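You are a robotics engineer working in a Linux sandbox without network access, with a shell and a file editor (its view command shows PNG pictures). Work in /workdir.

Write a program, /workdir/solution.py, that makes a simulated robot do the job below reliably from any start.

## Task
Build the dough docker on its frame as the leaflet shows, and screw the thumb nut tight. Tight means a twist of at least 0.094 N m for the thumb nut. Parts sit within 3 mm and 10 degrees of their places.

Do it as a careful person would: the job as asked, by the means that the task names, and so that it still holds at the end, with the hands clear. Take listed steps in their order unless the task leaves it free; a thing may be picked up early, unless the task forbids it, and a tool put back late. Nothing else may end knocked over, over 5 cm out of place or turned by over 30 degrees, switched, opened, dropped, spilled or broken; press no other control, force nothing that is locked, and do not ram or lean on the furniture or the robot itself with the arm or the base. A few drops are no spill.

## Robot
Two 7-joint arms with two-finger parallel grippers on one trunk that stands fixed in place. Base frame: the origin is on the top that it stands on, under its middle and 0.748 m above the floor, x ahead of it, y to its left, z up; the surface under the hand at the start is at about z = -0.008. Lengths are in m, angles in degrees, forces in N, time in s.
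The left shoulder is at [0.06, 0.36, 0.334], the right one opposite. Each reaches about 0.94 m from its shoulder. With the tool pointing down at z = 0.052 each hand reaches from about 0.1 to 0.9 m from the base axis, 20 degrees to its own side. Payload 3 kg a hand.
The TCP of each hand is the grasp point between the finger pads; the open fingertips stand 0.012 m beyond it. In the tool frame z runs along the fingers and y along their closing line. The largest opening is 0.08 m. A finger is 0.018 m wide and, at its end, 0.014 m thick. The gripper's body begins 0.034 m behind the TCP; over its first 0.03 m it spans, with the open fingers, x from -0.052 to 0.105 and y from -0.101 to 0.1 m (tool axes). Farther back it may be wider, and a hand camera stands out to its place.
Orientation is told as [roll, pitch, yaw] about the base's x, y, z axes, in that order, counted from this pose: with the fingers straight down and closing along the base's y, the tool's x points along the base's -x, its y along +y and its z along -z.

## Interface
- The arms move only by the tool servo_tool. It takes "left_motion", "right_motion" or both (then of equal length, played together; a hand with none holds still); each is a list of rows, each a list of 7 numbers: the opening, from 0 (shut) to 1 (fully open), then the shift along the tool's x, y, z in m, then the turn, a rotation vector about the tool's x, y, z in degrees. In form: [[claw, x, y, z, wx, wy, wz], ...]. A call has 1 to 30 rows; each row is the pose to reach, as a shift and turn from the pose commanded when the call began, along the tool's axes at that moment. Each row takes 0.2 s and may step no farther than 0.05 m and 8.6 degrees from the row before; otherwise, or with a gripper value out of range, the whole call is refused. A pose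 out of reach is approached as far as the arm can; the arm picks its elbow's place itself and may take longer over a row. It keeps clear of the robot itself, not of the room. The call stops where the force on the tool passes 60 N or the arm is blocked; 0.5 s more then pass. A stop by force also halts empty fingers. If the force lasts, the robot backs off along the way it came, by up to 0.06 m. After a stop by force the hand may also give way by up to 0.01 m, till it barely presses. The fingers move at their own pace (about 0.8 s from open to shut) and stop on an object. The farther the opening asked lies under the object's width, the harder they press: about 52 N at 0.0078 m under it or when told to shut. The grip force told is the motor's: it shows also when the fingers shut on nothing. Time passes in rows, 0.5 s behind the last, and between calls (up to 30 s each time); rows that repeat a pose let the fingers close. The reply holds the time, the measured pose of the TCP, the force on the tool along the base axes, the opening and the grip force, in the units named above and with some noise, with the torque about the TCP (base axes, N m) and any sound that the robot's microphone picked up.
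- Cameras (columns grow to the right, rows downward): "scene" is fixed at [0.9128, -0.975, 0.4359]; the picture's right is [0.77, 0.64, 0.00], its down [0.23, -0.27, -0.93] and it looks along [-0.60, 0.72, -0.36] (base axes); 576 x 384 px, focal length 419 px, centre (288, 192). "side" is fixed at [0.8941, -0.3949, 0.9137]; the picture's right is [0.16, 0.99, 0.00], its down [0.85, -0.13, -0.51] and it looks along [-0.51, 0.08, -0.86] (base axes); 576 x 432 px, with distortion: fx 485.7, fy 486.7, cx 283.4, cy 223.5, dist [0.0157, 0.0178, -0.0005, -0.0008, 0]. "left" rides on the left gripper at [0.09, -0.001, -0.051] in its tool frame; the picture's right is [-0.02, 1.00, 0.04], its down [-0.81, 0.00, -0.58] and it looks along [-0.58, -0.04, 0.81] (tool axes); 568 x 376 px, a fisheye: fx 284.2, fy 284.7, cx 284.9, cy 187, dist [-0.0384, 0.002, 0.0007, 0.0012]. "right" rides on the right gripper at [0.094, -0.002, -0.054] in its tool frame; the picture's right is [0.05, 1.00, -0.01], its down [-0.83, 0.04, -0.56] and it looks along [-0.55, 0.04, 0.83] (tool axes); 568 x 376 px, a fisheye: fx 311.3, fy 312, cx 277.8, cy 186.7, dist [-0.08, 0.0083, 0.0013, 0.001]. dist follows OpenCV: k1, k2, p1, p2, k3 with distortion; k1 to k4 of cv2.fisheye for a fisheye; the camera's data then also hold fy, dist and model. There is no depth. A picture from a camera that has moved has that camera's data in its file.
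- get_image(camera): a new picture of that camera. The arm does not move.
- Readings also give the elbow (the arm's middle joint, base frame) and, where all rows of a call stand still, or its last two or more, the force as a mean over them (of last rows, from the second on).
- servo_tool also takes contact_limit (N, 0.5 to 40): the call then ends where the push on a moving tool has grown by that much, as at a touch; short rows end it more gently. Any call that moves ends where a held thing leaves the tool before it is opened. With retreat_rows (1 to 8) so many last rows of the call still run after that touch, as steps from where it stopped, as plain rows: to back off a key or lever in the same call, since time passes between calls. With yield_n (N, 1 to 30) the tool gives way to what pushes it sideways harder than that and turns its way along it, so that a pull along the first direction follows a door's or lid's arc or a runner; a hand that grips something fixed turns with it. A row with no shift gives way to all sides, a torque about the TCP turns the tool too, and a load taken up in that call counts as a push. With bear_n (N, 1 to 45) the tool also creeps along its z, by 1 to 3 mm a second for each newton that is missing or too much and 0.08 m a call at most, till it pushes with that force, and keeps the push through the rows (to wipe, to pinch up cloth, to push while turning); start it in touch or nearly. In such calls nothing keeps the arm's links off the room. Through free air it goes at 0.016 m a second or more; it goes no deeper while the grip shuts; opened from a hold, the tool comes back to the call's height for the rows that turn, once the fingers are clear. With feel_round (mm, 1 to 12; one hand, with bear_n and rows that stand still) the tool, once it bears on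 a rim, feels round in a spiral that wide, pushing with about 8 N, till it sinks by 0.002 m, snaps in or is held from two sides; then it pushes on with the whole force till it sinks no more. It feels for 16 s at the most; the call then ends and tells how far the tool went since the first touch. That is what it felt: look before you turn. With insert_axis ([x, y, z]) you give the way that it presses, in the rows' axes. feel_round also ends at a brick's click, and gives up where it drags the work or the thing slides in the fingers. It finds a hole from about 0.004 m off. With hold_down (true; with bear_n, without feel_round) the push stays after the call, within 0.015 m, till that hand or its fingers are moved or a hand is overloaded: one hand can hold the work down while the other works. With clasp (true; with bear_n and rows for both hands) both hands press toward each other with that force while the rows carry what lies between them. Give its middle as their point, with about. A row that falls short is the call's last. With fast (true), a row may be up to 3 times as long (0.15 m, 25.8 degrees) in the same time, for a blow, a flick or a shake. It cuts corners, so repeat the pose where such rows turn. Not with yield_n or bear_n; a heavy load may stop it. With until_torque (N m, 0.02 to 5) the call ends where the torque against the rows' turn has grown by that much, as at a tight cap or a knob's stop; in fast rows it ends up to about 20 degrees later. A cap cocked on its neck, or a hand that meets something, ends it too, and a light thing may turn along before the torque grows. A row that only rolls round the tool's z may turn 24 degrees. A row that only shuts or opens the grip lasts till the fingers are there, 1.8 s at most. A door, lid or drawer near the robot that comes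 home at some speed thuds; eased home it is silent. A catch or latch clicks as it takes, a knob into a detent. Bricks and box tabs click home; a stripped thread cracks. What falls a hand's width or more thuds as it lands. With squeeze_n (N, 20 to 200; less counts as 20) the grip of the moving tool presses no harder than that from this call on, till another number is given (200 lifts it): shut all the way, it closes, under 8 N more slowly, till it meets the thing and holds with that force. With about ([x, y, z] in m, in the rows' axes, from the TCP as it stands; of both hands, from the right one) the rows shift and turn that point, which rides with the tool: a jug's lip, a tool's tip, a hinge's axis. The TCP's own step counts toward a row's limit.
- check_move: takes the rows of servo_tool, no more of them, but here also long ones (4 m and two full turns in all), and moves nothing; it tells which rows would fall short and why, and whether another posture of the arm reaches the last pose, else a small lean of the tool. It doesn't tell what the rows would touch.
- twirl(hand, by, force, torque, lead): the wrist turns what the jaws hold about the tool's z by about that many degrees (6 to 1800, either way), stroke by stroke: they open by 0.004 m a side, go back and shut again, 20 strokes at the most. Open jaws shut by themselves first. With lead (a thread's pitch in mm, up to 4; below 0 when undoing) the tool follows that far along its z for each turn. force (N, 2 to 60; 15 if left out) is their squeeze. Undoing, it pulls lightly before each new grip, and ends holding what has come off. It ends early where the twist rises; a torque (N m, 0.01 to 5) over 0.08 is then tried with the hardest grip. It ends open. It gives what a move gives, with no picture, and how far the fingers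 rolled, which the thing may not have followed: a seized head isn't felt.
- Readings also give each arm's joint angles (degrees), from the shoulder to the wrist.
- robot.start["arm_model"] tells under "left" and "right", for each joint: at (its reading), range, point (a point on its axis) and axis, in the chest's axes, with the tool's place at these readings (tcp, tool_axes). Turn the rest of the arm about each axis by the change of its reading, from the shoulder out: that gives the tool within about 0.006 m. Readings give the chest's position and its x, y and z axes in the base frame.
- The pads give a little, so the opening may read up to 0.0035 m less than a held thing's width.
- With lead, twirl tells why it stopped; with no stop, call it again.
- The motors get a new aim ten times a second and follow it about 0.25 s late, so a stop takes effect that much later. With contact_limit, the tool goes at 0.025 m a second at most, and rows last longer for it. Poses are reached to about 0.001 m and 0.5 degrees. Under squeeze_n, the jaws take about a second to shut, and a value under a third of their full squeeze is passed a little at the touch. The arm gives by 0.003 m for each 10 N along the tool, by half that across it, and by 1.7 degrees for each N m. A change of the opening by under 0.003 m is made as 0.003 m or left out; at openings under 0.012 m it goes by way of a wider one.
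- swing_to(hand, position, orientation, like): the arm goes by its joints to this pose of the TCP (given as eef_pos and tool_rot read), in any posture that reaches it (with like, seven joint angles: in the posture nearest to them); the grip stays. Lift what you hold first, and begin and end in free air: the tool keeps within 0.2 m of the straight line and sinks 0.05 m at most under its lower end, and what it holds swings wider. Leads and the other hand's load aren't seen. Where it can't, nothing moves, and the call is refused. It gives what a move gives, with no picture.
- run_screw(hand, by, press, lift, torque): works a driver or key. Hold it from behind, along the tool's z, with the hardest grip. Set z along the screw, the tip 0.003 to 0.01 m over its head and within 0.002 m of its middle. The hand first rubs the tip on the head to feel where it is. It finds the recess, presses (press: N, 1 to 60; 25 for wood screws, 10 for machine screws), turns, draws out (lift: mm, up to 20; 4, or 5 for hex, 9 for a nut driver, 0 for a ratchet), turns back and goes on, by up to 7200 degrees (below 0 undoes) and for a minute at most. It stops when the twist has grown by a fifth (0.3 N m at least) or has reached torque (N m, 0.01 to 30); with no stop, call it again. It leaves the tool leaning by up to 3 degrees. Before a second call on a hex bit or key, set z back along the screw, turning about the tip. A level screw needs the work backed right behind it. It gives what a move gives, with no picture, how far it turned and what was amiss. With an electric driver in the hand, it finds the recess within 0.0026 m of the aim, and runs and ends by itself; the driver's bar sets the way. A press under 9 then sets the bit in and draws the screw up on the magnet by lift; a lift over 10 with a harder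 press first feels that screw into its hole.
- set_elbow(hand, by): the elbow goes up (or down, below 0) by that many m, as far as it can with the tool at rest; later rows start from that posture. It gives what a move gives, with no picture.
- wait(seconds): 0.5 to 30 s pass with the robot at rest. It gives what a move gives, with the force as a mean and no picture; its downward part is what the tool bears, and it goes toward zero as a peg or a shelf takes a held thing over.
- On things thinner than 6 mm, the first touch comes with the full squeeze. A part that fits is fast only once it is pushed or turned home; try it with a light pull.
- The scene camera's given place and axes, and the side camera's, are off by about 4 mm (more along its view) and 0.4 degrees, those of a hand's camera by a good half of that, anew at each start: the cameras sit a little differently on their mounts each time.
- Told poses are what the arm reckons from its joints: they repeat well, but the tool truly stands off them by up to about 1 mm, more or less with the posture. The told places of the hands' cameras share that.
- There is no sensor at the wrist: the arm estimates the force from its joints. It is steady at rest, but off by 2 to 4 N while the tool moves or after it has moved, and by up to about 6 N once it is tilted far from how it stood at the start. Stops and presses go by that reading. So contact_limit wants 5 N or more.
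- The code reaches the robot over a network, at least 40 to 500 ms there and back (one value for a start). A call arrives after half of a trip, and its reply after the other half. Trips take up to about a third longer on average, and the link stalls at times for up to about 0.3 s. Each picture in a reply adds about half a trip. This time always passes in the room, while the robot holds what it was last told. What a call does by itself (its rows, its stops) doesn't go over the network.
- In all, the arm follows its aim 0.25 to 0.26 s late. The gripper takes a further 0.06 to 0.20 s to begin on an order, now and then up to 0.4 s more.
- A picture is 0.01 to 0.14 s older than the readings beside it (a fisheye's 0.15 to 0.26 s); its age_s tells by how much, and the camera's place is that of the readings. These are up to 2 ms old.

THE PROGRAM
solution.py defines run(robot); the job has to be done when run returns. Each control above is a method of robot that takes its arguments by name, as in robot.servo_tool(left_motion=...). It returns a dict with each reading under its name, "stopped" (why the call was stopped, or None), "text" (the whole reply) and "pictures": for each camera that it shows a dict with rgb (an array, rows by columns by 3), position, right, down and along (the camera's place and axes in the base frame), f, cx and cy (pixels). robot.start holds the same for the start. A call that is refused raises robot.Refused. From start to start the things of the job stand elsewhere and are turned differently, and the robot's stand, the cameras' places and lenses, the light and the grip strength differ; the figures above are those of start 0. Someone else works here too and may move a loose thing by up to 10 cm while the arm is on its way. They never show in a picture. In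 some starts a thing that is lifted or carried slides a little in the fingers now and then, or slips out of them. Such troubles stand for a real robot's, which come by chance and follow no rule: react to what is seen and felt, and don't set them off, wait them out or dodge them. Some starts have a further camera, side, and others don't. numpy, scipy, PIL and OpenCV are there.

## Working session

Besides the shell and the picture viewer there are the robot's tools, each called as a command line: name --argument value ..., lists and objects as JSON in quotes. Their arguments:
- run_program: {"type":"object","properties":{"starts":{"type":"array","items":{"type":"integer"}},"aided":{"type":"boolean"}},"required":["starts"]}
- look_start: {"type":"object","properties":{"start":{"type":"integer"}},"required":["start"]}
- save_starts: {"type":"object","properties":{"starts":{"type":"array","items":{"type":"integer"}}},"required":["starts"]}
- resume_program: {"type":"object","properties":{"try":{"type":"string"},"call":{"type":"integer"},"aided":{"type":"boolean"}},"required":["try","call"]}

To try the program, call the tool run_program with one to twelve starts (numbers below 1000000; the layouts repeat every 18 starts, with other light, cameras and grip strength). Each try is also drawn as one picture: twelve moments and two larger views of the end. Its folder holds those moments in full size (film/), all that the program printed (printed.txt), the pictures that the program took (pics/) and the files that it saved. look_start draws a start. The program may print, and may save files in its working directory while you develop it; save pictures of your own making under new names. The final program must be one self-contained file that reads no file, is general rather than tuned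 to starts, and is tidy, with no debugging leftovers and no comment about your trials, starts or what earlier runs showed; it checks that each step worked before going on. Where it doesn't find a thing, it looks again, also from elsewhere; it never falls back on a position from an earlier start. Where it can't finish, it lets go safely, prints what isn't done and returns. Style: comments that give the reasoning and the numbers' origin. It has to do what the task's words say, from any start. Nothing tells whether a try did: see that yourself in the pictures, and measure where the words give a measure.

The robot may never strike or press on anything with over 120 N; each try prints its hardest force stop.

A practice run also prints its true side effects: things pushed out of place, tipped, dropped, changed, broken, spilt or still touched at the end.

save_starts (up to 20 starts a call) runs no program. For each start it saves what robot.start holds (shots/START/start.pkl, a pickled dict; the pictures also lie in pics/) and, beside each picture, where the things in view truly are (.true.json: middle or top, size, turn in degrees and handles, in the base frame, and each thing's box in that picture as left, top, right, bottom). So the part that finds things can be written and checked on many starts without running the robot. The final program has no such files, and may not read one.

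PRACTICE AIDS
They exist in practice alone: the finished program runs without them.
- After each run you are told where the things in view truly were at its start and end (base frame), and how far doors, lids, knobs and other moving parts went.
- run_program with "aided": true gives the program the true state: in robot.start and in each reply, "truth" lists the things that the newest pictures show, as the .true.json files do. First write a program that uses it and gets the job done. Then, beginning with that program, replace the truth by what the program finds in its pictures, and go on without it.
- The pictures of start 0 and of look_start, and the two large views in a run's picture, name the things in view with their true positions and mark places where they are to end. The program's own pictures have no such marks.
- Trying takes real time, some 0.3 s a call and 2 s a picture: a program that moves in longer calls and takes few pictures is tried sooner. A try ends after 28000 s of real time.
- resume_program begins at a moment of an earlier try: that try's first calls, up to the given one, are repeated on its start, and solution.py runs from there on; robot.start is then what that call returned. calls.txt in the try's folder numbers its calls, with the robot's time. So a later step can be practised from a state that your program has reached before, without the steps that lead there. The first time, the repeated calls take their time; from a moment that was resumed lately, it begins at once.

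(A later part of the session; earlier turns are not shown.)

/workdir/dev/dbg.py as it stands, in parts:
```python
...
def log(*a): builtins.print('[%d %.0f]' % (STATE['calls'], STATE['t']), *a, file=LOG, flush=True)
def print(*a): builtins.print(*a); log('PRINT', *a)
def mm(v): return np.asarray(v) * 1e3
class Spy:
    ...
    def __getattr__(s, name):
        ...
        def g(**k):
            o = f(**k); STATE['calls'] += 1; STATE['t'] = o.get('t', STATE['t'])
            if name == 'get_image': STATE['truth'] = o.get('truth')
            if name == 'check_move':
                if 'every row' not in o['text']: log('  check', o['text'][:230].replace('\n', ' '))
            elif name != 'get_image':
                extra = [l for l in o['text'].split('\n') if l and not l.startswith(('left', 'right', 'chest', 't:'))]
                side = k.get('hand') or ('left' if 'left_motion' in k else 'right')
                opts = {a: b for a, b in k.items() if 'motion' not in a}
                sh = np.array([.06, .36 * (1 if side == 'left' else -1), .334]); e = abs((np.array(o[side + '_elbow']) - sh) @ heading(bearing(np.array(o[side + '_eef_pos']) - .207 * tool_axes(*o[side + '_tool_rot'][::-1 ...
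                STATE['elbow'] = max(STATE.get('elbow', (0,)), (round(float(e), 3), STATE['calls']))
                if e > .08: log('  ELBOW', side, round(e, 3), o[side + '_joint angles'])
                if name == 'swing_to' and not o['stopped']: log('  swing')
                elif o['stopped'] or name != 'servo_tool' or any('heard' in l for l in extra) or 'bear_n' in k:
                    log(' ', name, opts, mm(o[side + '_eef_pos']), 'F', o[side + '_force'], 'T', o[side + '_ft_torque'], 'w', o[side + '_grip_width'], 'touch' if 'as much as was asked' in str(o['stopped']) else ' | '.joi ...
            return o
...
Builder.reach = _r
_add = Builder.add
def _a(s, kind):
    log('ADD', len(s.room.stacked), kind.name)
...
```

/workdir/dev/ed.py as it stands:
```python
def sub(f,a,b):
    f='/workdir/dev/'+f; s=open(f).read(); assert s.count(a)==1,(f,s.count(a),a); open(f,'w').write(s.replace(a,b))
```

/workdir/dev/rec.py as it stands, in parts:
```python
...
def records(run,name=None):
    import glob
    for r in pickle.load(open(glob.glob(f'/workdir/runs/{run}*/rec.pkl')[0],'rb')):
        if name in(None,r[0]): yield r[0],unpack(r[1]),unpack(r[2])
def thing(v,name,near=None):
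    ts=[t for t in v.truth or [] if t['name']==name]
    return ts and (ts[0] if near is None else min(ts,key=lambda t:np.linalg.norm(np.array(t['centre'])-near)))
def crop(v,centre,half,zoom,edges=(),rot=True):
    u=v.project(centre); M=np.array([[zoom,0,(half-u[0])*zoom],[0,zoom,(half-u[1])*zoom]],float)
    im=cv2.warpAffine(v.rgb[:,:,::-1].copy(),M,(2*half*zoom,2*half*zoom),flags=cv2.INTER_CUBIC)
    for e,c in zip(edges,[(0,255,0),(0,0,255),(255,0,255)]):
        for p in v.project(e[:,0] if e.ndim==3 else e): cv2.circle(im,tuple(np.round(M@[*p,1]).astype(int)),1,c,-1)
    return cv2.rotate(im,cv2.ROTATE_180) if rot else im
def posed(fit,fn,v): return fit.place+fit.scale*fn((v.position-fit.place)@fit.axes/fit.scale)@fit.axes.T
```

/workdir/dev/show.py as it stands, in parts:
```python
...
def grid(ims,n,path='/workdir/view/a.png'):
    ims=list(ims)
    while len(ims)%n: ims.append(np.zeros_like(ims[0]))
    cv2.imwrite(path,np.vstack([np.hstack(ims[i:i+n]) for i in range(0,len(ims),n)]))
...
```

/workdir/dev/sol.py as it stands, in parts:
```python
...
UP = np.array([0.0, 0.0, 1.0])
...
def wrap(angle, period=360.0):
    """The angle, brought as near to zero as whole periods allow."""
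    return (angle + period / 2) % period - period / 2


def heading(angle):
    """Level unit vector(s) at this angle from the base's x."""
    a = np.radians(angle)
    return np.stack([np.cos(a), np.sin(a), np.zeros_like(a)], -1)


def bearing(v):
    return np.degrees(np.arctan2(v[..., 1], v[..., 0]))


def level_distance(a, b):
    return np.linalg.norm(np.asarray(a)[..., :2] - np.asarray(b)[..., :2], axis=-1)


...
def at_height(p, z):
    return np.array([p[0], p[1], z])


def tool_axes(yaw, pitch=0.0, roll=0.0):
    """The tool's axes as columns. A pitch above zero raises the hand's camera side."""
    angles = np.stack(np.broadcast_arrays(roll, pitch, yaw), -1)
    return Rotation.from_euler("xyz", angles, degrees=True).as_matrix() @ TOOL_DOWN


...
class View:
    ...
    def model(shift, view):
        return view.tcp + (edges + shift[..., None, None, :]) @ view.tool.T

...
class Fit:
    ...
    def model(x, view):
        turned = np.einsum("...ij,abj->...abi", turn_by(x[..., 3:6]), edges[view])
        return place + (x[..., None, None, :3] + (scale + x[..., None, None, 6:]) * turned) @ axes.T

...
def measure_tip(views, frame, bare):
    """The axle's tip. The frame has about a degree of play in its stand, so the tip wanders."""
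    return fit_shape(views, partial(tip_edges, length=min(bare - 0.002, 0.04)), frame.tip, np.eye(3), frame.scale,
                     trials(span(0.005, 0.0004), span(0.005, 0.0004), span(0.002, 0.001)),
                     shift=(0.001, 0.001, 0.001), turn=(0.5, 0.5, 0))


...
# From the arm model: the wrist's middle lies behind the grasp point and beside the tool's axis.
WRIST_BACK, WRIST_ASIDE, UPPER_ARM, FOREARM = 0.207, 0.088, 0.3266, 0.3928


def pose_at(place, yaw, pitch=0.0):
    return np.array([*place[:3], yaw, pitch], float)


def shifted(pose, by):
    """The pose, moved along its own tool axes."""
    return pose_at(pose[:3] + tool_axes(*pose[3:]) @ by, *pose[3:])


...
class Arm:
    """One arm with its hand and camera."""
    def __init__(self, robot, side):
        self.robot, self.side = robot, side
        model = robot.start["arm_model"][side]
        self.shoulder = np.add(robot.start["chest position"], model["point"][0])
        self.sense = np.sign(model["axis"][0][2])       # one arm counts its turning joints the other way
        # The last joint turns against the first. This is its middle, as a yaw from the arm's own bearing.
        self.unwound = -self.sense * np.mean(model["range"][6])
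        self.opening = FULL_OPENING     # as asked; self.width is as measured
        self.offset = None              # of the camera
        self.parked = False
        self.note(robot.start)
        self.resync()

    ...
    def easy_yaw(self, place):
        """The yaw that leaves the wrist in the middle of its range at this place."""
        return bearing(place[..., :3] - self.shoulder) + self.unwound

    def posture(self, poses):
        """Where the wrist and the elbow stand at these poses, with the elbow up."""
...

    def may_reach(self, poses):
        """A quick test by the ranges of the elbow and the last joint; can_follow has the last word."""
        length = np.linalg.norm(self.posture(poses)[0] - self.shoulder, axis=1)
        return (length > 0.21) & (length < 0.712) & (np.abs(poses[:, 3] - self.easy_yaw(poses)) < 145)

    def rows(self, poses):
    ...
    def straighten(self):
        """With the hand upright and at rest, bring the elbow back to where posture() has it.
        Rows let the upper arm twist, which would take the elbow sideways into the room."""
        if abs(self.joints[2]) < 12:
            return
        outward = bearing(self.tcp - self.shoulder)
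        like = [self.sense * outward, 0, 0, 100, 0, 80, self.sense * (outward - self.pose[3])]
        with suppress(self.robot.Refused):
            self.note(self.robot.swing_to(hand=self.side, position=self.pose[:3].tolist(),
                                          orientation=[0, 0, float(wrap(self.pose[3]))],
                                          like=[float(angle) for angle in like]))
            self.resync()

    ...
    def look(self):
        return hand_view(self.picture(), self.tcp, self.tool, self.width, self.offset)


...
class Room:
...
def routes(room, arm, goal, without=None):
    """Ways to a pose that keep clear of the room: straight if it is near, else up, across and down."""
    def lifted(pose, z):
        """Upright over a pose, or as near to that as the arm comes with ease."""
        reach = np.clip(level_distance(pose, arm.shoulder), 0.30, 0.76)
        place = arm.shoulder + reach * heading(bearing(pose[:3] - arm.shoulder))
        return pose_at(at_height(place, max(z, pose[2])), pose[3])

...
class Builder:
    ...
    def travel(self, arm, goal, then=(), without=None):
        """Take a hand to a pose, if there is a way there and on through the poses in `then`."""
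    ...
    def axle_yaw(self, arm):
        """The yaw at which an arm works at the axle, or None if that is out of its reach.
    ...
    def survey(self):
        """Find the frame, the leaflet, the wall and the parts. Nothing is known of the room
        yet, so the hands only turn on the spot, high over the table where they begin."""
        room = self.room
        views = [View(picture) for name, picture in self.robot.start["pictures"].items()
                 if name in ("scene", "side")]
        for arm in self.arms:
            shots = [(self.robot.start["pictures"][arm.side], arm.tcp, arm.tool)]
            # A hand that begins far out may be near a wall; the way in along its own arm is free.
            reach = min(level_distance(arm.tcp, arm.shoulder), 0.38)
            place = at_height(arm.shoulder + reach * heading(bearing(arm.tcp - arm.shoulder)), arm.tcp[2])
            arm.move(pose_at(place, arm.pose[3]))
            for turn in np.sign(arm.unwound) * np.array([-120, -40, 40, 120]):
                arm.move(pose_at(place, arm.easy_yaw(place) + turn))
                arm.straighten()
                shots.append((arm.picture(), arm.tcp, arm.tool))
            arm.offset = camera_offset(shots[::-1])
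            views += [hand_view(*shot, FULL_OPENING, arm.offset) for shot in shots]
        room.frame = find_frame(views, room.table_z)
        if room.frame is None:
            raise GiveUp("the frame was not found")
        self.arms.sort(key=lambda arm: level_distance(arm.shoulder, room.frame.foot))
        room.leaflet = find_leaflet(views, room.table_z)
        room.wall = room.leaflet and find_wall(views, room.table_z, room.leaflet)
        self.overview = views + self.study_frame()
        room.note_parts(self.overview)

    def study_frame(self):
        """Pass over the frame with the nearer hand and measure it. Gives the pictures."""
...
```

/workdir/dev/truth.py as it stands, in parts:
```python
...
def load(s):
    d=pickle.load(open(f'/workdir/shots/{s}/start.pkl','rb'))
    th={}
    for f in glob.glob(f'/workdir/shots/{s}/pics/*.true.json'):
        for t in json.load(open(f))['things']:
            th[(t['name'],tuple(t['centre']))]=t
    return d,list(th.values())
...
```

```bash
cd /workdir/dev; python3 - <<'E'
from ed import sub
f='src/60_arm.py'
sub(f,'''    def may_reach(self, poses):
        """A quick test by the ranges of the elbow and the last joint; can_follow has the last word."""
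        length = np.linalg.norm(self.posture(poses)[0] - self.shoulder, axis=1)
        return (length > 0.21) & (length < 0.712) & (np.abs(poses[:, 3] - self.easy_yaw(poses)) < 145)
''','''    def bends(self, poses):
        """The angles of joints 2, 4 and 6 in that posture, and the bearing of the arm."""
        wrist, elbow = self.posture(poses)
        outward = bearing(wrist - self.shoulder)
        links = np.array([elbow - self.shoulder, wrist - elbow, tool_axes(poses[:, 3], poses[:, 4])[:, :, 2]])
        slopes = np.degrees(np.arctan2(np.sum(links * heading(outward), -1), links[..., 2])).T + CRANKS
        return wrap(np.diff(slopes, prepend=0.0) - 60) + 60, outward

    def may_reach(self, poses):
        """A quick test by the joints' ranges; can_follow has the last word."""
        _, elbow, wrist = self.bends(poses)[0].T
        return ((elbow > 43) & (elbow < self.most_folded) & (wrist > -20)
                & (np.abs(poses[:, 3] - self.easy_yaw(poses)) < 145))
''')
sub(f,'''0.3266, 0.3928
''','''0.3266, 0.3928
CRANKS = (-14.6, 12.1, 0.0)     # the links' own axes, against the lines from joint to joint
''')
sub(f,'''        self.parked = False
''','''        self.parked = False
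        self.most_folded = 173          # the elbow's angle
''')
sub(f,'''        if abs(self.joints[2]) < 12:
            return
        outward = bearing(self.tcp - self.shoulder)
        like = [self.sense * outward, 0, 0, 100, 0, 80, self.sense * (outward - self.pose[3])]
''','''        if abs(self.joints[2]) < 15:
            return
        ((shoulder, elbow, wrist),), (outward,) = self.bends(self.pose[None])
        like = [self.sense * outward, shoulder, 0, elbow, 0, wrist, self.sense * (outward - self.pose[3])]
''')
f='src/70_room.py'
sub(f,'''    def lifted(pose, z):
        """Upright over a pose, or as near to that as the arm comes with ease."""
        reach = np.clip(level_distance(pose, arm.shoulder), 0.30, 0.76)
''','''    def lifted(pose, z):
        """Upright over a pose, or as near to that as the arm comes with ease."""
        reach = np.clip(level_distance(pose, arm.shoulder), 0.30, 0.76)
''')
f='src/80_job.py'
sub(f,'''            reach = min(level_distance(arm.tcp, arm.shoulder), 0.38)
            place = at_height(arm.shoulder + reach * heading(bearing(arm.tcp - arm.shoulder)), arm.tcp[2])
''','''            # The nearer in it is, the higher it goes, so that the arm is not folded up.
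            reach = min(level_distance(arm.tcp, arm.shoulder), 0.38)
            place = at_height(arm.shoulder + reach * heading(bearing(arm.tcp - arm.shoulder)), 0.79 - reach)
''')
sub(f,'''        self.overview = views + self.study_frame()
''','''        for arm in self.arms:
            # A tightly folded arm throws its elbow out sideways by up to 0.3 m.
            if room.wall and (arm.shoulder - room.wall[0]) @ heading(room.wall[1]) < 0.5:
                arm.most_folded = 145
        self.overview = views + self.study_frame()
''')
sub('dbg.py','''_add = Builder.add
''','''_mv = Arm.move
def _m(s, *p, **k):
    r = _mv(s, *p, **k); e = s.tcp - p[-1][:3]
    if not s.stopped and (not r or np.linalg.norm(e) > .002): log('  SHORT', r, mm(e), s.joints)
    return r
Arm.move = _m
_add = Builder.add
''')
sub('dbg.py','''log('  swing')''','''log('  swing' + ('' if abs(o[side + '_joint angles'][2]) < 5 else ' BAD %s %s' % (o[side + '_joint angles'], np.array(k['like']))))''')
sub('dbg.py','''            o = f(**k); STATE''','''            try: o = f(**k)
            except s.Refused as e: log('  REFUSED', name, str(e)[:300]); STATE['calls'] += 1; raise
            STATE''')
E
cat > x_survey.py <<'E'
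def _b(s):
    s.survey(); arm = s.arms[0]; frame = s.room.frame
    for z in (.045, .06):
        over = pose_at(at_height(frame.tip, s.room.table_z + .18 + z), s.axle_yaw(arm) + (z > .05) * 30); views = []
        for side in (-1, 1):
            s.travel(arm, shifted(over, [0, side * 0.035, 0])); views.append(arm.look()); log('q', arm.joints)
        measure_tip(views, frame, .1)
Builder.build = _b
E
python3 build.py dbg.py x_survey.py; python3 - <<'E'
from sol import *; from truth import *
class Rb: pass
r=Rb(); r.start=load(3)[0]
for x in('left','right'):
    a=Arm(r,x); print(a.joints,a.bends(a.pose[None]),a.unwound)
for L in(.21,.36,.4,.712): print(L,180-np.degrees(np.arccos((UPPER_ARM**2+FOREARM**2-L*L)/2/UPPER_ARM/FOREARM))+26.7)
E
```

```text
[-10.7, -37.7, -1.4, 147.6, -1.0, 70.1, -11.5] (array([[-37.56434571, 147.4728014 ,  70.18923662]]), array([12.33292847])) -45.0
[35.1, 11.1, 5.1, 99.2, -1.1, 69.7, 40.4] (array([[11.10752386, 99.12594466, 69.76653149]]), array([39.78540822])) 45.0
0.21 174.39360178717098
0.36 147.49506016513587
0.4 139.8715730367788
0.712 43.22078587523593
```

run_program --starts '[18,19,20,21,22,23,24,25,26,29,30,31]' --aided true

```text
start 18: the program ran to its end; ended at 84 s after 48 calls; force stops 0; side effects: none; picture: runs/014_start18/film.png
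truly, at the start (base frame, m): end bush middle [0.317, -0.448, -0.004], turned 95.0 degrees; spiked disc middle [0.587, -0.561, -0.003], turned 28.0 degrees; spacer middle [0.435, -0.219, -0.003], turned 34.0 degrees; spiked disc middle [0.279, 0.019, -0.003], turned -107.0 degrees; spacer middle [0.056, -0.202, -0.003], turned -129.0 degrees; spiked disc middle [0.154, 0.028, -0.003], turned -106.0 degrees; spacer middle [0.375, -0.415, -0.003], turned 46.0 degrees; spiked disc middle [0.546, -0.235, -0.003], turned -8.0 degrees; spacer middle [0.329, -0.361, -0.003], turned -158.0 degrees; spiked disc middle [0.364, -0.137, -0.003], turned 54.0 degrees; spacer middle [0.665, -0.52, -0.003], turned -127.0 degrees; spiked disc middle [0.281, -0.126, -0.003], turned -72.0 degrees; end bush middle [0.379, -0.311, -0.004], turned -104.0 degrees; thumb nut middle [0.217, -0.211, 0.002], turned -175.0 degrees; docker frame middle [0.438, -0.287, 0.083], turned -43.0 degrees; leaflet middle [0.687, -0.055, 0.125], turned -40.0 degrees
truly, at the end (base frame, m): end bush middle [0.317, -0.448, -0.004], turned 95.0 degrees; spiked disc middle [0.587, -0.561, -0.003], turned 28.0 degrees; spacer middle [0.435, -0.219, -0.003], turned 34.0 degrees; spiked disc middle [0.279, 0.019, -0.003], turned -107.0 degrees; spacer middle [0.056, -0.202, -0.003], turned -129.0 degrees; spiked disc middle [0.154, 0.028, -0.003], turned -106.0 degrees; spacer middle [0.375, -0.415, -0.003], turned 46.0 degrees; spiked disc middle [0.546, -0.235, -0.003], turned -8.0 degrees; spacer middle [0.329, -0.361, -0.003], turned -158.0 degrees; spiked disc middle [0.364, -0.137, -0.003], turned 54.0 degrees; spacer middle [0.665, -0.52, -0.003], turned -127.0 degrees; spiked disc middle [0.281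, -0.126, -0.003], turned -72.0 degrees; end bush middle [0.379, -0.311, -0.004], turned -104.0 degrees; thumb nut middle [0.217, -0.211, 0.002], turned -175.0 degrees; docker frame middle [0.438, -0.287, 0.083], turned -43.0 degrees; leaflet middle [0.687, -0.055, 0.125], turned -40.0 degrees

start 19: the program ran to its end; ended at 83 s after 50 calls; force stops 0; side effects: none; picture: runs/014_start19/film.png
truly, at the start (base frame, m): end bush middle [0.175, 0.117, 0.002], turned -106.0 degrees; spiked disc middle [0.725, 0.427, 0.003], turned -64.0 degrees; spacer middle [0.313, 0.014, 0.003], turned -180.0 degrees; spiked disc middle [0.519, 0.343, 0.003], turned 88.0 degrees; spacer middle [0.103, 0.168, 0.003], turned 31.0 degrees; spiked disc middle [0.53, 0.244, 0.003], turned -141.0 degrees; spacer middle [0.246, -0.014, 0.003], turned 170.0 degrees; spiked disc middle [0.661, 0.165, 0.003], turned 172.0 degrees; spacer middle [0.293, 0.332, 0.003], turned -70.0 degrees; spiked disc middle [0.466, 0.458, 0.003], turned -84.0 degrees; spacer middle [0.248, 0.248, 0.003], turned -169.0 degrees; spiked disc middle [0.316, 0.253, 0.003], turned -135.0 degrees; end bush middle [0.446, 0.07, 0.002], turned -150.0 degrees; thumb nut middle [0.579, 0.321, 0.008], turned -76.0 degrees; leaflet middle [0.525, -0.121, 0.13], turned -150.0 degrees; docker frame middle [0.337, 0.117, 0.091], turned -141.0 degrees
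truly, at the end (base frame, m): end bush middle [0.175, 0.117, 0.002], turned -106.0 degrees; spiked disc middle [0.725, 0.427, 0.003], turned -64.0 degrees; spacer middle [0.313, 0.014, 0.003], turned -180.0 degrees; spiked disc middle [0.519, 0.343, 0.003], turned 88.0 degrees; spacer middle [0.103, 0.168, 0.003], turned 31.0 degrees; spiked disc middle [0.53, 0.244, 0.003], turned -141.0 degrees; spacer middle [0.246, -0.014, 0.003], turned 170.0 degrees; spiked disc middle [0.661, 0.165, 0.003], turned 172.0 degrees; spacer middle [0.293, 0.332, 0.003], turned -70.0 degrees; spiked disc middle [0.466, 0.458, 0.003], turned -84.0 degrees; spacer middle [0.248, 0.248, 0.003], turned -169.0 degrees; spiked disc middle [0.316, 0.253, 0.003], turned -135.0 degrees; end bush middle [0.446, 0.07, 0.002], turned -150.0 degrees; thumb nut middle [0.579, 0.321, 0.008], turned -76.0 degrees; docker frame middle [0.337, 0.117, 0.091], turned -141.0 degrees; leaflet middle [0.525, -0.121, 0.13], turned -150.0 degrees

start 20: the program ran to its end; ended at 77 s after 49 calls; force stops 0; side effects: none; picture: runs/014_start20/film.png
truly, at the start (base frame, m): end bush middle [0.329, -0.065, 0.001], turned -99.0 degrees; spiked disc middle [0.273, -0.19, 0.002], turned -95.0 degrees; spacer middle [0.455, -0.154, 0.002], turned 7.0 degrees; spiked disc middle [0.441, 0.189, 0.002], turned -125.0 degrees; spacer middle [0.494, -0.43, 0.002], turned -27.0 degrees; spiked disc middle [0.118, -0.063, 0.002], turned -19.0 degrees; spacer middle [0.333, -0.488, 0.002], turned -8.0 degrees; spiked disc middle [0.451, -0.035, 0.002], turned -46.0 degrees; spacer middle [0.259, -0.269, 0.002], turned 104.0 degrees; spiked disc middle [0.533, -0.264, 0.002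], turned -22.0 degrees; spacer middle [0.336, -0.436, 0.002], turned 48.0 degrees; spiked disc middle [0.265, -0.445, 0.002], turned 90.0 degrees; end bush middle [0.564, -0.155, 0.001], turned -12.0 degrees; thumb nut middle [0.517, 0.078, 0.007], turned 137.0 degrees; docker frame middle [0.399, -0.259, 0.088], turned -86.0 degrees; leaflet middle [0.715, -0.21, 0.124], turned -81.0 degrees
truly, at the end (base frame, m): end bush middle [0.329, -0.065, 0.001], turned -99.0 degrees; spiked disc middle [0.273, -0.19, 0.002], turned -95.0 degrees; spacer middle [0.455, -0.154, 0.002], turned 7.0 degrees; spiked disc middle [0.441, 0.189, 0.002], turned -125.0 degrees; spacer middle [0.494, -0.43, 0.002], turned -27.0 degrees; spiked disc middle [0.118, -0.063, 0.002], turned -19.0 degrees; spacer middle [0.333, -0.488, 0.002], turned -8.0 degrees; spiked disc middle [0.451, -0.035, 0.002], turned -46.0 degrees; spacer middle [0.259, -0.269, 0.002], turned 104.0 degrees; spiked disc middle [0.533, -0.264, 0.002], turned -22.0 degrees; spacer middle [0.336, -0.436, 0.002], turned 48.0 degrees; spiked disc middle [0.265, -0.445, 0.002], turned 90.0 degrees; end bush middle [0.564, -0.155, 0.001], turned -12.0 degrees; thumb nut middle [0.517, 0.078, 0.007], turned 137.0 degrees; docker frame middle [0.399, -0.259, 0.088], turned -86.0 degrees; leaflet middle [0.715, -0.21, 0.124], turned -81.0 degrees

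start 21: the program ran to its end; ended at 72 s after 49 calls; force stops 0; side effects: none; picture: runs/014_start21/film.png
truly, at the start (base frame, m): end bush middle [0.218, 0.135, -0.001], turned 149.0 degrees; spiked disc middle [0.645, 0.457, 0.0], turned -118.0 degrees; spacer middle [0.367, 0.244, 0.0], turned -59.0 degrees; spiked disc middle [0.683, 0.282, 0.0], turned 159.0 degrees; spacer middle [0.373, 0.058, 0.0], turned 126.0 degrees; spiked disc middle [0.54, 0.26, 0.0], turned -165.0 degrees; spacer middle [0.408, 0.103, 0.0], turned 130.0 degrees; spiked disc middle [0.58, 0.178, 0.0], turned -57.0 degrees; spacer middle [0.299, 0.224, 0.0], turned -132.0 degrees; spiked disc middle [0.333, 0.323, 0.0], turned -47.0 degrees; spacer middle [0.109, 0.135, 0.0], turned -137.0 degrees; spiked disc middle [0.431, 0.426, 0.0], turned -50.0 degrees; end bush middle [0.275, 0.01, -0.001], turned 23.0 degrees; thumb nut middle [0.182, 0.186, 0.006], turned 114.0 degrees; leaflet middle [0.61, -0.101, 0.118], turned -141.0 degrees; docker frame middle [0.362, 0.139, 0.088], turned -138.0 degrees
truly, at the end (base frame, m): end bush middle [0.218, 0.135, -0.001], turned 149.0 degrees; spiked disc middle [0.645, 0.457, 0.0], turned -118.0 degrees; spacer middle [0.367, 0.244, 0.0], turned -59.0 degrees; spiked disc middle [0.683, 0.282, 0.0], turned 159.0 degrees; spacer middle [0.373, 0.058, 0.0], turned 126.0 degrees; spiked disc middle [0.54, 0.26, 0.0], turned -165.0 degrees; spacer middle [0.408, 0.103, 0.0], turned 130.0 degrees; spiked disc middle [0.58, 0.178, 0.0], turned -57.0 degrees; spacer middle [0.299, 0.224, 0.0], turned -132.0 degrees; spiked disc middle [0.333, 0.323, 0.0], turned -47.0 degrees; spacer middle [0.109, 0.135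, 0.0], turned -137.0 degrees; spiked disc middle [0.431, 0.426, 0.0], turned -50.0 degrees; end bush middle [0.275, 0.01, -0.001], turned 23.0 degrees; thumb nut middle [0.182, 0.186, 0.006], turned 114.0 degrees; docker frame middle [0.362, 0.139, 0.088], turned -138.0 degrees; leaflet middle [0.61, -0.101, 0.118], turned -141.0 degrees

start 22: the program ran to its end; ended at 86 s after 49 calls; force stops 0; side effects: none; picture: runs/014_start22/film.png
truly, at the start (base frame, m): end bush middle [0.451, -0.083, -0.002], turned 6.0 degrees; spiked disc middle [0.184, 0.006, -0.001], turned 31.0 degrees; spacer middle [0.547, -0.264, -0.001], turned 86.0 degrees; spiked disc middle [0.124, -0.188, -0.001], turned 106.0 degrees; spacer middle [0.713, -0.251, -0.001], turned 115.0 degrees; spiked disc middle [0.121, -0.08, -0.001], turned 76.0 degrees; spacer middle [0.262, -0.062, -0.001], turned 168.0 degrees; spiked disc middle [0.367, -0.025, -0.001], turned -29.0 degrees; spacer middle [0.194, -0.249, -0.001], turned -35.0 degrees; spiked disc middle [0.279, 0.144, -0.001], turned -33.0 degrees; spacer middle [0.568, -0.094, -0.001], turned 93.0 degrees; spiked disc middle [0.496, -0.363, -0.001], turned -66.0 degrees; end bush middle [0.489, -0.137, -0.002], turned -40.0 degrees; thumb nut middle [0.306, -0.232, 0.004], turned -21.0 degrees; docker frame middle [0.41, -0.194, 0.089], turned -49.0 degrees; leaflet middle [0.63, 0.081, 0.126], turned -48.0 degrees
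truly, at the end (base frame, m): end bush middle [0.451, -0.083, -0.002], turned 6.0 degrees; spiked disc middle [0.184, 0.006, -0.001], turned 31.0 degrees; spacer middle [0.547, -0.264, -0.001], turned 86.0 degrees; spiked disc middle [0.124, -0.188, -0.001], turned 106.0 degrees; spacer middle [0.713, -0.251, -0.001], turned 115.0 degrees; spiked disc middle [0.121, -0.08, -0.001], turned 76.0 degrees; spacer middle [0.262, -0.062, -0.001], turned 168.0 degrees; spiked disc middle [0.367, -0.025, -0.001], turned -29.0 degrees; spacer middle [0.194, -0.249, -0.001], turned -35.0 degrees; spiked disc middle [0.279, 0.144, -0.001], turned -33.0 degrees; spacer middle [0.568, -0.094, -0.001], turned 93.0 degrees; spiked disc middle [0.496, -0.363, -0.001], turned -66.0 degrees; end bush middle [0.489, -0.137, -0.002], turned -40.0 degrees; thumb nut middle [0.306, -0.232, 0.004], turned -21.0 degrees; docker frame middle [0.41, -0.194, 0.089], turned -49.0 degrees; leaflet middle [0.63, 0.081, 0.126], turned -48.0 degrees

start 23: the program ran to its end; ended at 77 s after 50 calls; force stops 0; side effects: none; picture: runs/014_start23/film.png
truly, at the start (base frame, m): end bush middle [0.223, 0.008, -0.004], turned 17.0 degrees; spiked disc middle [0.586, 0.461, -0.002], turned 179.0 degrees; spacer middle [0.337, 0.251, -0.003], turned 37.0 degrees; spiked disc middle [0.487, 0.392, -0.002], turned 94.0 degrees; spacer middle [0.307, 0.035, -0.003], turned 119.0 degrees; spiked disc middle [0.38, 0.358, -0.002], turned -55.0 degrees; spacer middle [0.436, 0.175, -0.003], turned 90.0 degrees; spiked disc middle [0.457, 0.08, -0.002], turned 161.0 degrees; spacer middle [0.217, 0.289, -0.003], turned 33.0 degrees; spiked disc middle [0.469, 0.491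, -0.002], turned -88.0 degrees; spacer middle [0.288, 0.346, -0.003], turned -145.0 degrees; spiked disc middle [0.186, 0.169, -0.002], turned 21.0 degrees; end bush middle [0.485, 0.183, -0.004], turned 92.0 degrees; thumb nut middle [0.388, 0.046, 0.003], turned -55.0 degrees; leaflet middle [0.565, -0.042, 0.128], turned -131.0 degrees; docker frame middle [0.321, 0.148, 0.091], turned -133.0 degrees
truly, at the end (base frame, m): end bush middle [0.223, 0.008, -0.004], turned 17.0 degrees; spiked disc middle [0.586, 0.461, -0.002], turned 179.0 degrees; spacer middle [0.337, 0.251, -0.003], turned 37.0 degrees; spiked disc middle [0.487, 0.392, -0.002], turned 94.0 degrees; spacer middle [0.307, 0.035, -0.003], turned 119.0 degrees; spiked disc middle [0.38, 0.358, -0.002], turned -55.0 degrees; spacer middle [0.436, 0.175, -0.003], turned 90.0 degrees; spiked disc middle [0.457, 0.08, -0.002], turned 161.0 degrees; spacer middle [0.217, 0.289, -0.003], turned 33.0 degrees; spiked disc middle [0.469, 0.491, -0.002], turned -88.0 degrees; spacer middle [0.288, 0.346, -0.003], turned -145.0 degrees; spiked disc middle [0.186, 0.169, -0.002], turned 21.0 degrees; end bush middle [0.485, 0.183, -0.004], turned 92.0 degrees; thumb nut middle [0.388, 0.046, 0.003], turned -55.0 degrees; docker frame middle [0.321, 0.148, 0.091], turned -133.0 degrees; leaflet middle [0.565, -0.042, 0.128], turned -131.0 degrees

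start 24: the program ran to its end; ended at 81 s after 47 calls; force stops 0; side effects: none; picture: runs/014_start24/film.png
truly, at the start (base frame, m): end bush middle [0.383, -0.454, -0.002], turned 99.0 degrees; spiked disc middle [0.174, 0.102, -0.001], turned 66.0 degrees; spacer middle [0.312, -0.329, -0.001], turned 130.0 degrees; spiked disc middle [0.315, -0.08, -0.001], turned -141.0 degrees; spacer middle [0.461, -0.086, -0.001], turned 135.0 degrees; spiked disc middle [0.143, -0.025, -0.001], turned -175.0 degrees; spacer middle [0.589, -0.328, -0.001], turned -135.0 degrees; spiked disc middle [0.255, -0.413, -0.001], turned -36.0 degrees; spacer middle [0.566, -0.192, -0.001], turned 76.0 degrees; spiked disc middle [0.24, -0.102, -0.001], turned 174.0 degrees; spacer middle [0.521, -0.167, -0.001], turned -31.0 degrees; spiked disc middle [0.189, -0.225, -0.001], turned -77.0 degrees; end bush middle [0.44, -0.198, -0.002], turned 1.0 degrees; thumb nut middle [0.585, -0.246, 0.005], turned -158.0 degrees; docker frame middle [0.399, -0.226, 0.09], turned -45.0 degrees; leaflet middle [0.658, -0.019, 0.127], turned -49.0 degrees
truly, at the end (base frame, m): end bush middle [0.383, -0.454, -0.002], turned 99.0 degrees; spiked disc middle [0.174, 0.102, -0.001], turned 66.0 degrees; spacer middle [0.312, -0.329, -0.001], turned 130.0 degrees; spiked disc middle [0.315, -0.08, -0.001], turned -141.0 degrees; spacer middle [0.461, -0.086, -0.001], turned 135.0 degrees; spiked disc middle [0.143, -0.025, -0.001], turned -175.0 degrees; spacer middle [0.589, -0.328, -0.001], turned -135.0 degrees; spiked disc middle [0.255, -0.413, -0.001], turned -36.0 degrees; spacer middle [0.566, -0.192, -0.001], turned 76.0 degrees; spiked disc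 middle [0.24, -0.102, -0.001], turned 174.0 degrees; spacer middle [0.521, -0.167, -0.001], turned -31.0 degrees; spiked disc middle [0.189, -0.225, -0.001], turned -77.0 degrees; end bush middle [0.44, -0.198, -0.002], turned 1.0 degrees; thumb nut middle [0.585, -0.246, 0.005], turned -158.0 degrees; docker frame middle [0.399, -0.226, 0.09], turned -45.0 degrees; leaflet middle [0.658, -0.019, 0.127], turned -49.0 degrees

start 25: the program ran to its end; ended at 75 s after 49 calls; force stops 0; side effects: none; picture: runs/014_start25/film.png
truly, at the start (base frame, m): end bush middle [0.431, -0.022, -0.005], turned -165.0 degrees; spiked disc middle [0.239, 0.538, -0.004], turned -101.0 degrees; spacer middle [0.28, -0.037, -0.004], turned -90.0 degrees; spiked disc middle [0.261, 0.649, -0.004], turned 152.0 degrees; spacer middle [0.373, -0.056, -0.004], turned -168.0 degrees; spiked disc middle [0.271, 0.444, -0.004], turned 152.0 degrees; spacer middle [0.376, 0.059, -0.004], turned 31.0 degrees; spiked disc middle [0.505, 0.434, -0.004], turned -81.0 degrees; spacer middle [0.487, 0.176, -0.004], turned 30.0 degrees; spiked disc middle [0.526, 0.285, -0.004], turned -161.0 degrees; spacer middle [0.291, 0.07, -0.004], turned 159.0 degrees; spiked disc middle [0.462, 0.588, -0.004], turned -171.0 degrees; end bush middle [0.332, 0.371, -0.005], turned 37.0 degrees; thumb nut middle [0.252, 0.289, 0.001], turned 9.0 degrees; docker frame middle [0.392, 0.247, 0.08], turned -96.0 degrees; leaflet middle [0.715, 0.373, 0.131], turned -97.0 degrees
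truly, at the end (base frame, m): end bush middle [0.431, -0.022, -0.005], turned -165.0 degrees; spiked disc middle [0.239, 0.538, -0.004], turned -101.0 degrees; spacer middle [0.28, -0.037, -0.004], turned -90.0 degrees; spiked disc middle [0.261, 0.649, -0.004], turned 152.0 degrees; spacer middle [0.373, -0.056, -0.004], turned -168.0 degrees; spiked disc middle [0.271, 0.444, -0.004], turned 152.0 degrees; spacer middle [0.376, 0.059, -0.004], turned 31.0 degrees; spiked disc middle [0.505, 0.434, -0.004], turned -81.0 degrees; spacer middle [0.487, 0.176, -0.004], turned 30.0 degrees; spiked disc middle [0.526, 0.285, -0.004], turned -161.0 degrees; spacer middle [0.291, 0.07, -0.004], turned 159.0 degrees; spiked disc middle [0.462, 0.588, -0.004], turned -171.0 degrees; end bush middle [0.332, 0.371, -0.005], turned 37.0 degrees; thumb nut middle [0.252, 0.289, 0.001], turned 9.0 degrees; docker frame middle [0.392, 0.247, 0.08], turned -96.0 degrees; leaflet middle [0.715, 0.373, 0.131], turned -97.0 degrees

start 26: the program ran to its end; ended at 91 s after 49 calls; force stops 0; side effects: none; picture: runs/014_start26/film.png
truly, at the start (base frame, m): end bush middle [0.432, 0.37, 0.001], turned -96.0 degrees; spiked disc middle [0.765, 0.303, 0.003], turned 68.0 degrees; spacer middle [0.209, 0.026, 0.002], turned 125.0 degrees; spiked disc middle [0.656, 0.245, 0.003], turned -48.0 degrees; spacer middle [0.577, 0.323, 0.002], turned 161.0 degrees; spiked disc middle [0.467, 0.054, 0.003], turned 168.0 degrees; spacer middle [0.314, 0.017, 0.002], turned -97.0 degrees; spiked disc middle [0.184, 0.178, 0.003], turned 65.0 degrees; spacer middle [0.018, 0.144, 0.002], turned 124.0 degrees; spiked disc middle [0.409, 0.004, 0.003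], turned 139.0 degrees; spacer middle [0.332, -0.035, 0.002], turned 68.0 degrees; spiked disc middle [0.466, 0.45, 0.003], turned 38.0 degrees; end bush middle [0.263, 0.038, 0.001], turned -10.0 degrees; thumb nut middle [0.378, 0.264, 0.008], turned -163.0 degrees; leaflet middle [0.632, -0.068, 0.131], turned -139.0 degrees; docker frame middle [0.363, 0.126, 0.086], turned -141.0 degrees
truly, at the end (base frame, m): end bush middle [0.432, 0.37, 0.001], turned -96.0 degrees; spiked disc middle [0.765, 0.303, 0.003], turned 68.0 degrees; spacer middle [0.209, 0.026, 0.002], turned 125.0 degrees; spiked disc middle [0.656, 0.245, 0.003], turned -48.0 degrees; spacer middle [0.577, 0.323, 0.002], turned 161.0 degrees; spiked disc middle [0.467, 0.054, 0.003], turned 168.0 degrees; spacer middle [0.314, 0.017, 0.002], turned -97.0 degrees; spiked disc middle [0.184, 0.178, 0.003], turned 65.0 degrees; spacer middle [0.018, 0.144, 0.002], turned 124.0 degrees; spiked disc middle [0.409, 0.004, 0.003], turned 139.0 degrees; spacer middle [0.332, -0.035, 0.002], turned 68.0 degrees; spiked disc middle [0.466, 0.45, 0.003], turned 38.0 degrees; end bush middle [0.263, 0.038, 0.001], turned -10.0 degrees; thumb nut middle [0.378, 0.264, 0.008], turned -163.0 degrees; docker frame middle [0.363, 0.126, 0.086], turned -141.0 degrees; leaflet middle [0.632, -0.068, 0.131], turned -139.0 degrees

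start 29: the program ran to its end; ended at 72 s after 48 calls; force stops 0; side effects: none; picture: runs/014_start29/film.png
truly, at the start (base frame, m): end bush middle [0.454, -0.474, 0.001], turned 73.0 degrees; spiked disc middle [0.571, -0.134, 0.003], turned 130.0 degrees; spacer middle [0.541, -0.059, 0.002], turned 146.0 degrees; spiked disc middle [0.349, -0.081, 0.003], turned -23.0 degrees; spacer middle [0.73, -0.339, 0.002], turned 137.0 degrees; spiked disc middle [0.645, -0.393, 0.003], turned 41.0 degrees; spacer middle [0.356, -0.203, 0.002], turned 96.0 degrees; spiked disc middle [0.631, -0.271, 0.003], turned 164.0 degrees; spacer middle [0.832, -0.297, 0.002], turned 164.0 degrees; spiked disc middle [0.52, -0.415, 0.003], turned 113.0 degrees; spacer middle [0.698, -0.183, 0.002], turned 90.0 degrees; spiked disc middle [0.237, -0.142, 0.003], turned -95.0 degrees; end bush middle [0.21, 0.029, 0.001], turned -22.0 degrees; thumb nut middle [0.458, -0.095, 0.008], turned 24.0 degrees; docker frame middle [0.5, -0.248, 0.093], turned -39.0 degrees; leaflet middle [0.688, 0.048, 0.127], turned -41.0 degrees
truly, at the end (base frame, m): end bush middle [0.454, -0.474, 0.001], turned 73.0 degrees; spiked disc middle [0.571, -0.134, 0.003], turned 130.0 degrees; spacer middle [0.541, -0.059, 0.002], turned 146.0 degrees; spiked disc middle [0.349, -0.081, 0.003], turned -23.0 degrees; spacer middle [0.73, -0.339, 0.002], turned 137.0 degrees; spiked disc middle [0.645, -0.393, 0.003], turned 41.0 degrees; spacer middle [0.356, -0.203, 0.002], turned 96.0 degrees; spiked disc middle [0.631, -0.271, 0.003], turned 164.0 degrees; spacer middle [0.832, -0.297, 0.002], turned 164.0 degrees; spiked disc middle [0.52, -0.415, 0.003],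 turned 113.0 degrees; spacer middle [0.698, -0.183, 0.002], turned 90.0 degrees; spiked disc middle [0.237, -0.142, 0.003], turned -95.0 degrees; end bush middle [0.21, 0.029, 0.001], turned -22.0 degrees; thumb nut middle [0.458, -0.095, 0.008], turned 24.0 degrees; docker frame middle [0.5, -0.248, 0.093], turned -39.0 degrees; leaflet middle [0.688, 0.048, 0.127], turned -41.0 degrees

start 30: the program ran to its end; ended at 72 s after 47 calls; force stops 0; side effects: none; picture: runs/014_start30/film.png
truly, at the start (base frame, m): end bush middle [0.253, -0.247, 0.001], turned 2.0 degrees; spiked disc middle [0.139, 0.0, 0.003], turned 120.0 degrees; spacer middle [0.558, -0.48, 0.002], turned 31.0 degrees; spiked disc middle [0.052, -0.204, 0.003], turned 56.0 degrees; spacer middle [0.535, -0.359, 0.002], turned 104.0 degrees; spiked disc middle [0.633, -0.473, 0.003], turned -177.0 degrees; spacer middle [0.474, -0.108, 0.002], turned 155.0 degrees; spiked disc middle [0.495, -0.241, 0.003], turned 13.0 degrees; spacer middle [0.416, -0.077, 0.002], turned -113.0 degrees; spiked disc middle [0.281, -0.343, 0.003], turned -21.0 degrees; spacer middle [0.318, -0.163, 0.002], turned -150.0 degrees; spiked disc middle [0.66, -0.379, 0.003], turned 71.0 degrees; end bush middle [0.2, -0.074, 0.001], turned 147.0 degrees; thumb nut middle [0.425, -0.181, 0.008], turned -86.0 degrees; docker frame middle [0.416, -0.311, 0.089], turned -50.0 degrees; leaflet middle [0.627, -0.02, 0.123], turned -49.0 degrees
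truly, at the end (base frame, m): end bush middle [0.253, -0.247, 0.001], turned 2.0 degrees; spiked disc middle [0.139, 0.0, 0.003], turned 120.0 degrees; spacer middle [0.558, -0.48, 0.002], turned 31.0 degrees; spiked disc middle [0.052, -0.204, 0.003], turned 56.0 degrees; spacer middle [0.535, -0.359, 0.002], turned 104.0 degrees; spiked disc middle [0.633, -0.473, 0.003], turned -177.0 degrees; spacer middle [0.474, -0.108, 0.002], turned 155.0 degrees; spiked disc middle [0.495, -0.241, 0.003], turned 13.0 degrees; spacer middle [0.416, -0.077, 0.002], turned -113.0 degrees; spiked disc middle [0.281, -0.343, 0.003], turned -21.0 degrees; spacer middle [0.318, -0.163, 0.002], turned -150.0 degrees; spiked disc middle [0.66, -0.379, 0.003], turned 71.0 degrees; end bush middle [0.2, -0.074, 0.001], turned 147.0 degrees; thumb nut middle [0.425, -0.181, 0.008], turned -86.0 degrees; docker frame middle [0.416, -0.311, 0.089], turned -50.0 degrees; leaflet middle [0.627, -0.02, 0.123], turned -49.0 degrees

start 31: the program ran to its end; ended at 76 s after 46 calls; force stops 0; side effects: none; picture: runs/014_start31/film.png
truly, at the start (base frame, m): end bush middle [0.499, -0.382, 0.003], turned -177.0 degrees; spiked disc middle [0.307, -0.081, 0.005], turned 27.0 degrees; spacer middle [0.234, -0.382, 0.004], turned -32.0 degrees; spiked disc middle [0.225, 0.014, 0.005], turned 107.0 degrees; spacer middle [0.506, -0.552, 0.004], turned 49.0 degrees; spiked disc middle [0.228, -0.247, 0.005], turned -104.0 degrees; spacer middle [0.271, -0.449, 0.004], turned -124.0 degrees; spiked disc middle [0.483, -0.002, 0.005], turned -79.0 degrees; spacer middle [0.491, -0.451, 0.004], turned 60.0 degrees; spiked disc middle [0.435, -0.2, 0.005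], turned -51.0 degrees; spacer middle [0.348, -0.516, 0.004], turned -15.0 degrees; spiked disc middle [0.42, -0.111, 0.005], turned -39.0 degrees; end bush middle [0.41, -0.41, 0.003], turned -150.0 degrees; thumb nut middle [0.451, -0.279, 0.01], turned 169.0 degrees; docker frame middle [0.353, -0.375, 0.095], turned -88.0 degrees; leaflet middle [0.68, -0.336, 0.124], turned -78.0 degrees
truly, at the end (base frame, m): end bush middle [0.499, -0.382, 0.003], turned -177.0 degrees; spiked disc middle [0.307, -0.081, 0.005], turned 27.0 degrees; spacer middle [0.234, -0.382, 0.004], turned -32.0 degrees; spiked disc middle [0.225, 0.014, 0.005], turned 107.0 degrees; spacer middle [0.506, -0.552, 0.004], turned 49.0 degrees; spiked disc middle [0.228, -0.247, 0.005], turned -104.0 degrees; spacer middle [0.271, -0.449, 0.004], turned -124.0 degrees; spiked disc middle [0.483, -0.002, 0.005], turned -79.0 degrees; spacer middle [0.491, -0.451, 0.004], turned 60.0 degrees; spiked disc middle [0.435, -0.2, 0.005], turned -51.0 degrees; spacer middle [0.348, -0.516, 0.004], turned -15.0 degrees; spiked disc middle [0.42, -0.111, 0.005], turned -39.0 degrees; end bush middle [0.41, -0.41, 0.003], turned -150.0 degrees; thumb nut middle [0.451, -0.279, 0.01], turned 169.0 degrees; docker frame middle [0.353, -0.375, 0.095], turned -88.0 degrees; leaflet middle [0.68, -0.336, 0.124], turned -78.0 degrees
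```

```bash
cd /workdir
for d in runs/014_*; do echo $d $(grep -h "worst\|END\|parts" $d/log.txt | cut -d']' -f2-); grep -h "BAD\|REFUSED\|SHORT\|new \|frame \|check" $d/log.txt | cut -c1-170; done
```

```text
runs/014_start18 parts [2, 6, 5, 2] worst elbow (0.157, 18) END real 135 cpu 21
[36 63] frame [ 369.5 -224.    -9.1] k 0.978 share 0.69 true-fit [0.3 0.6 1.7] k 0.974 dyaw -0.3 tilt 0
[36 63]   new thumb nut [-76. 272.] err 565
runs/014_start19 parts [2, 6, 5, 2] worst elbow (0.109, 29) END real 138 cpu 21
[38 63] frame [411.7 176.4  -3.5] k 1.005 share 0.52 true-fit [-0.4  0.8  1.9] k 0.998 dyaw -0.1 tilt 0
[38 63]   new thumb nut [-72.  264.4] err 653
runs/014_start20 parts [2, 6, 5, 1] worst elbow (0.106, 18) END real 136 cpu 21
[36 56] frame [ 393.2 -165.8   -1. ] k 0.936 share 0.52 true-fit [-0.7 -0.2 -1.4] k 0.974 dyaw -0.4 tilt 0
runs/014_start21 parts [2, 7, 5, 1] worst elbow (0.102, 8) END real 140 cpu 21
[37 55] frame [433.8 202.7  -4.4] k 0.959 share 0.51 true-fit [-1.1 -0.   0.7] k 0.993 dyaw 0.0 tilt 0
[37 55]   new spiked disc [ -88.  -278.5] err 734
runs/014_start22 parts [2, 7, 5, 0] worst elbow (0.104, 18) END real 137 cpu 21
[37 64] frame [ 345.  -119.8   -5.3] k 0.983 share 0.52 true-fit [ 1.1 -0.7 -0.6] k 1.017 dyaw -0.4 tilt 0
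[37 64]   new spiked disc [-134. -216.] err 260
runs/014_start23 parts [2, 7, 5, 1] worst elbow (0.145, 27) END real 136 cpu 21
[38 58] frame [390.7 221.8  -7. ] k 1.019 share 0.55 true-fit [-0.8  0.1  0.3] k 1.055 dyaw 0.4 tilt 0
[38 58]   new spiked disc [424.  883.3] err 395
runs/014_start24 parts [2, 6, 5, 1] worst elbow (0.114, 16) END real 141 cpu 21
[35 59] frame [ 329.3 -154.3   -7.5] k 1.034 share 0.58 true-fit [-0.2 -1.9  2. ] k 1.031 dyaw -0.0 tilt 0
runs/014_start25 parts [2, 6, 5, 1] worst elbow (0.124, 28) END real 124 cpu 20
[28 50]   SHORT True [-0.5 -2.1  3. ] [-15.3, -28.4, 52.8, 152.8, 30.3, 49.4, 7.5]
[37 56] frame [402.1 337.7  -9.6] k 0.947 share 0.50 true-fit [-0.7 -0.6  2.2] k 0.945 dyaw -0.0 tilt 0
runs/014_start26 parts [2, 8, 5, 1] worst elbow (0.105, 26) END real 131 cpu 20
[37 69] frame [433.5 182.8  -3.2] k 0.942 share 0.46 true-fit [-0.1  0.2  0.8] k 0.945 dyaw -0.1 tilt 0
[37 69]   new spiked disc [ -86.  -281.7] err 533
[37 69]   new spiked disc [612.  884.3] err 458
runs/014_start29 parts [2, 8, 5, 1] worst elbow (0.161, 17) END real 129 cpu 21
[36 54] frame [ 422.5 -186.4    0.2] k 0.985 share 0.45 true-fit [ 1.4 -0.1 -2. ] k 1.021 dyaw -0.1 tilt 0
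[36 54]   new spiked disc [ 600. -884.] err 476
[36 54]   new spiked disc [ 94. 584.] err 712
[41 69]   SHORT True [ 0.1 -1.5 -1.5] [12.8, -20.2, 17.6, 156.9, 8.6, 43.0, -42.7]
[44 71]   SHORT True [ 0.5 -1.6 -1. ] [13.4, -11.8, 10.6, 146.7, 3.0, 44.9, -74.5]
runs/014_start30 parts [2, 6, 5, 1] worst elbow (0.101, 16) END real 132 cpu 21
[35 54] frame [ 355.9 -238.5    2.5] k 0.946 share 0.55 true-fit [-0.2 -0.6 -4.7] k 0.979 dyaw 0.0 tilt 0
runs/014_start31 parts [2, 6, 5, 1] worst elbow (0.118, 35) END real 139 cpu 21
[36 57] frame [ 350.4 -277.3   -0.9] k 1.016 share 0.55 true-fit [-0.8 -0.8  1.8] k 1.012 dyaw 0.5 tilt 0
```

```bash
cd /workdir/dev; cat >> rec.py <<'E'
def true_frame(v):
    t=thing(v,'docker frame'); k=t['size'][0]/.2105
    return at_height(np.array(t['centre'])-heading(t['yaw'])*.0958*k,t['foot_top_z'][1]),k,t['yaw']
R14=['014_start%d'%s for s in(18,19,20,21,22,23,24,25,26,29,30,31)]
E
python3 - <<'E'
from rec import *; from show import grid
ims=[]
for r in R14:
    for i,(_,(views,frame,bare),fit) in enumerate(records(r,'measure_tip')):
        v=views[i]; tip,k,_=true_frame(v)
        ims.append(crop(v,tip-.006*UP,22,5,[tip+np.array([[0,0,0.]])]))
grid(ims,6)
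E
```

```text
(no output)
```

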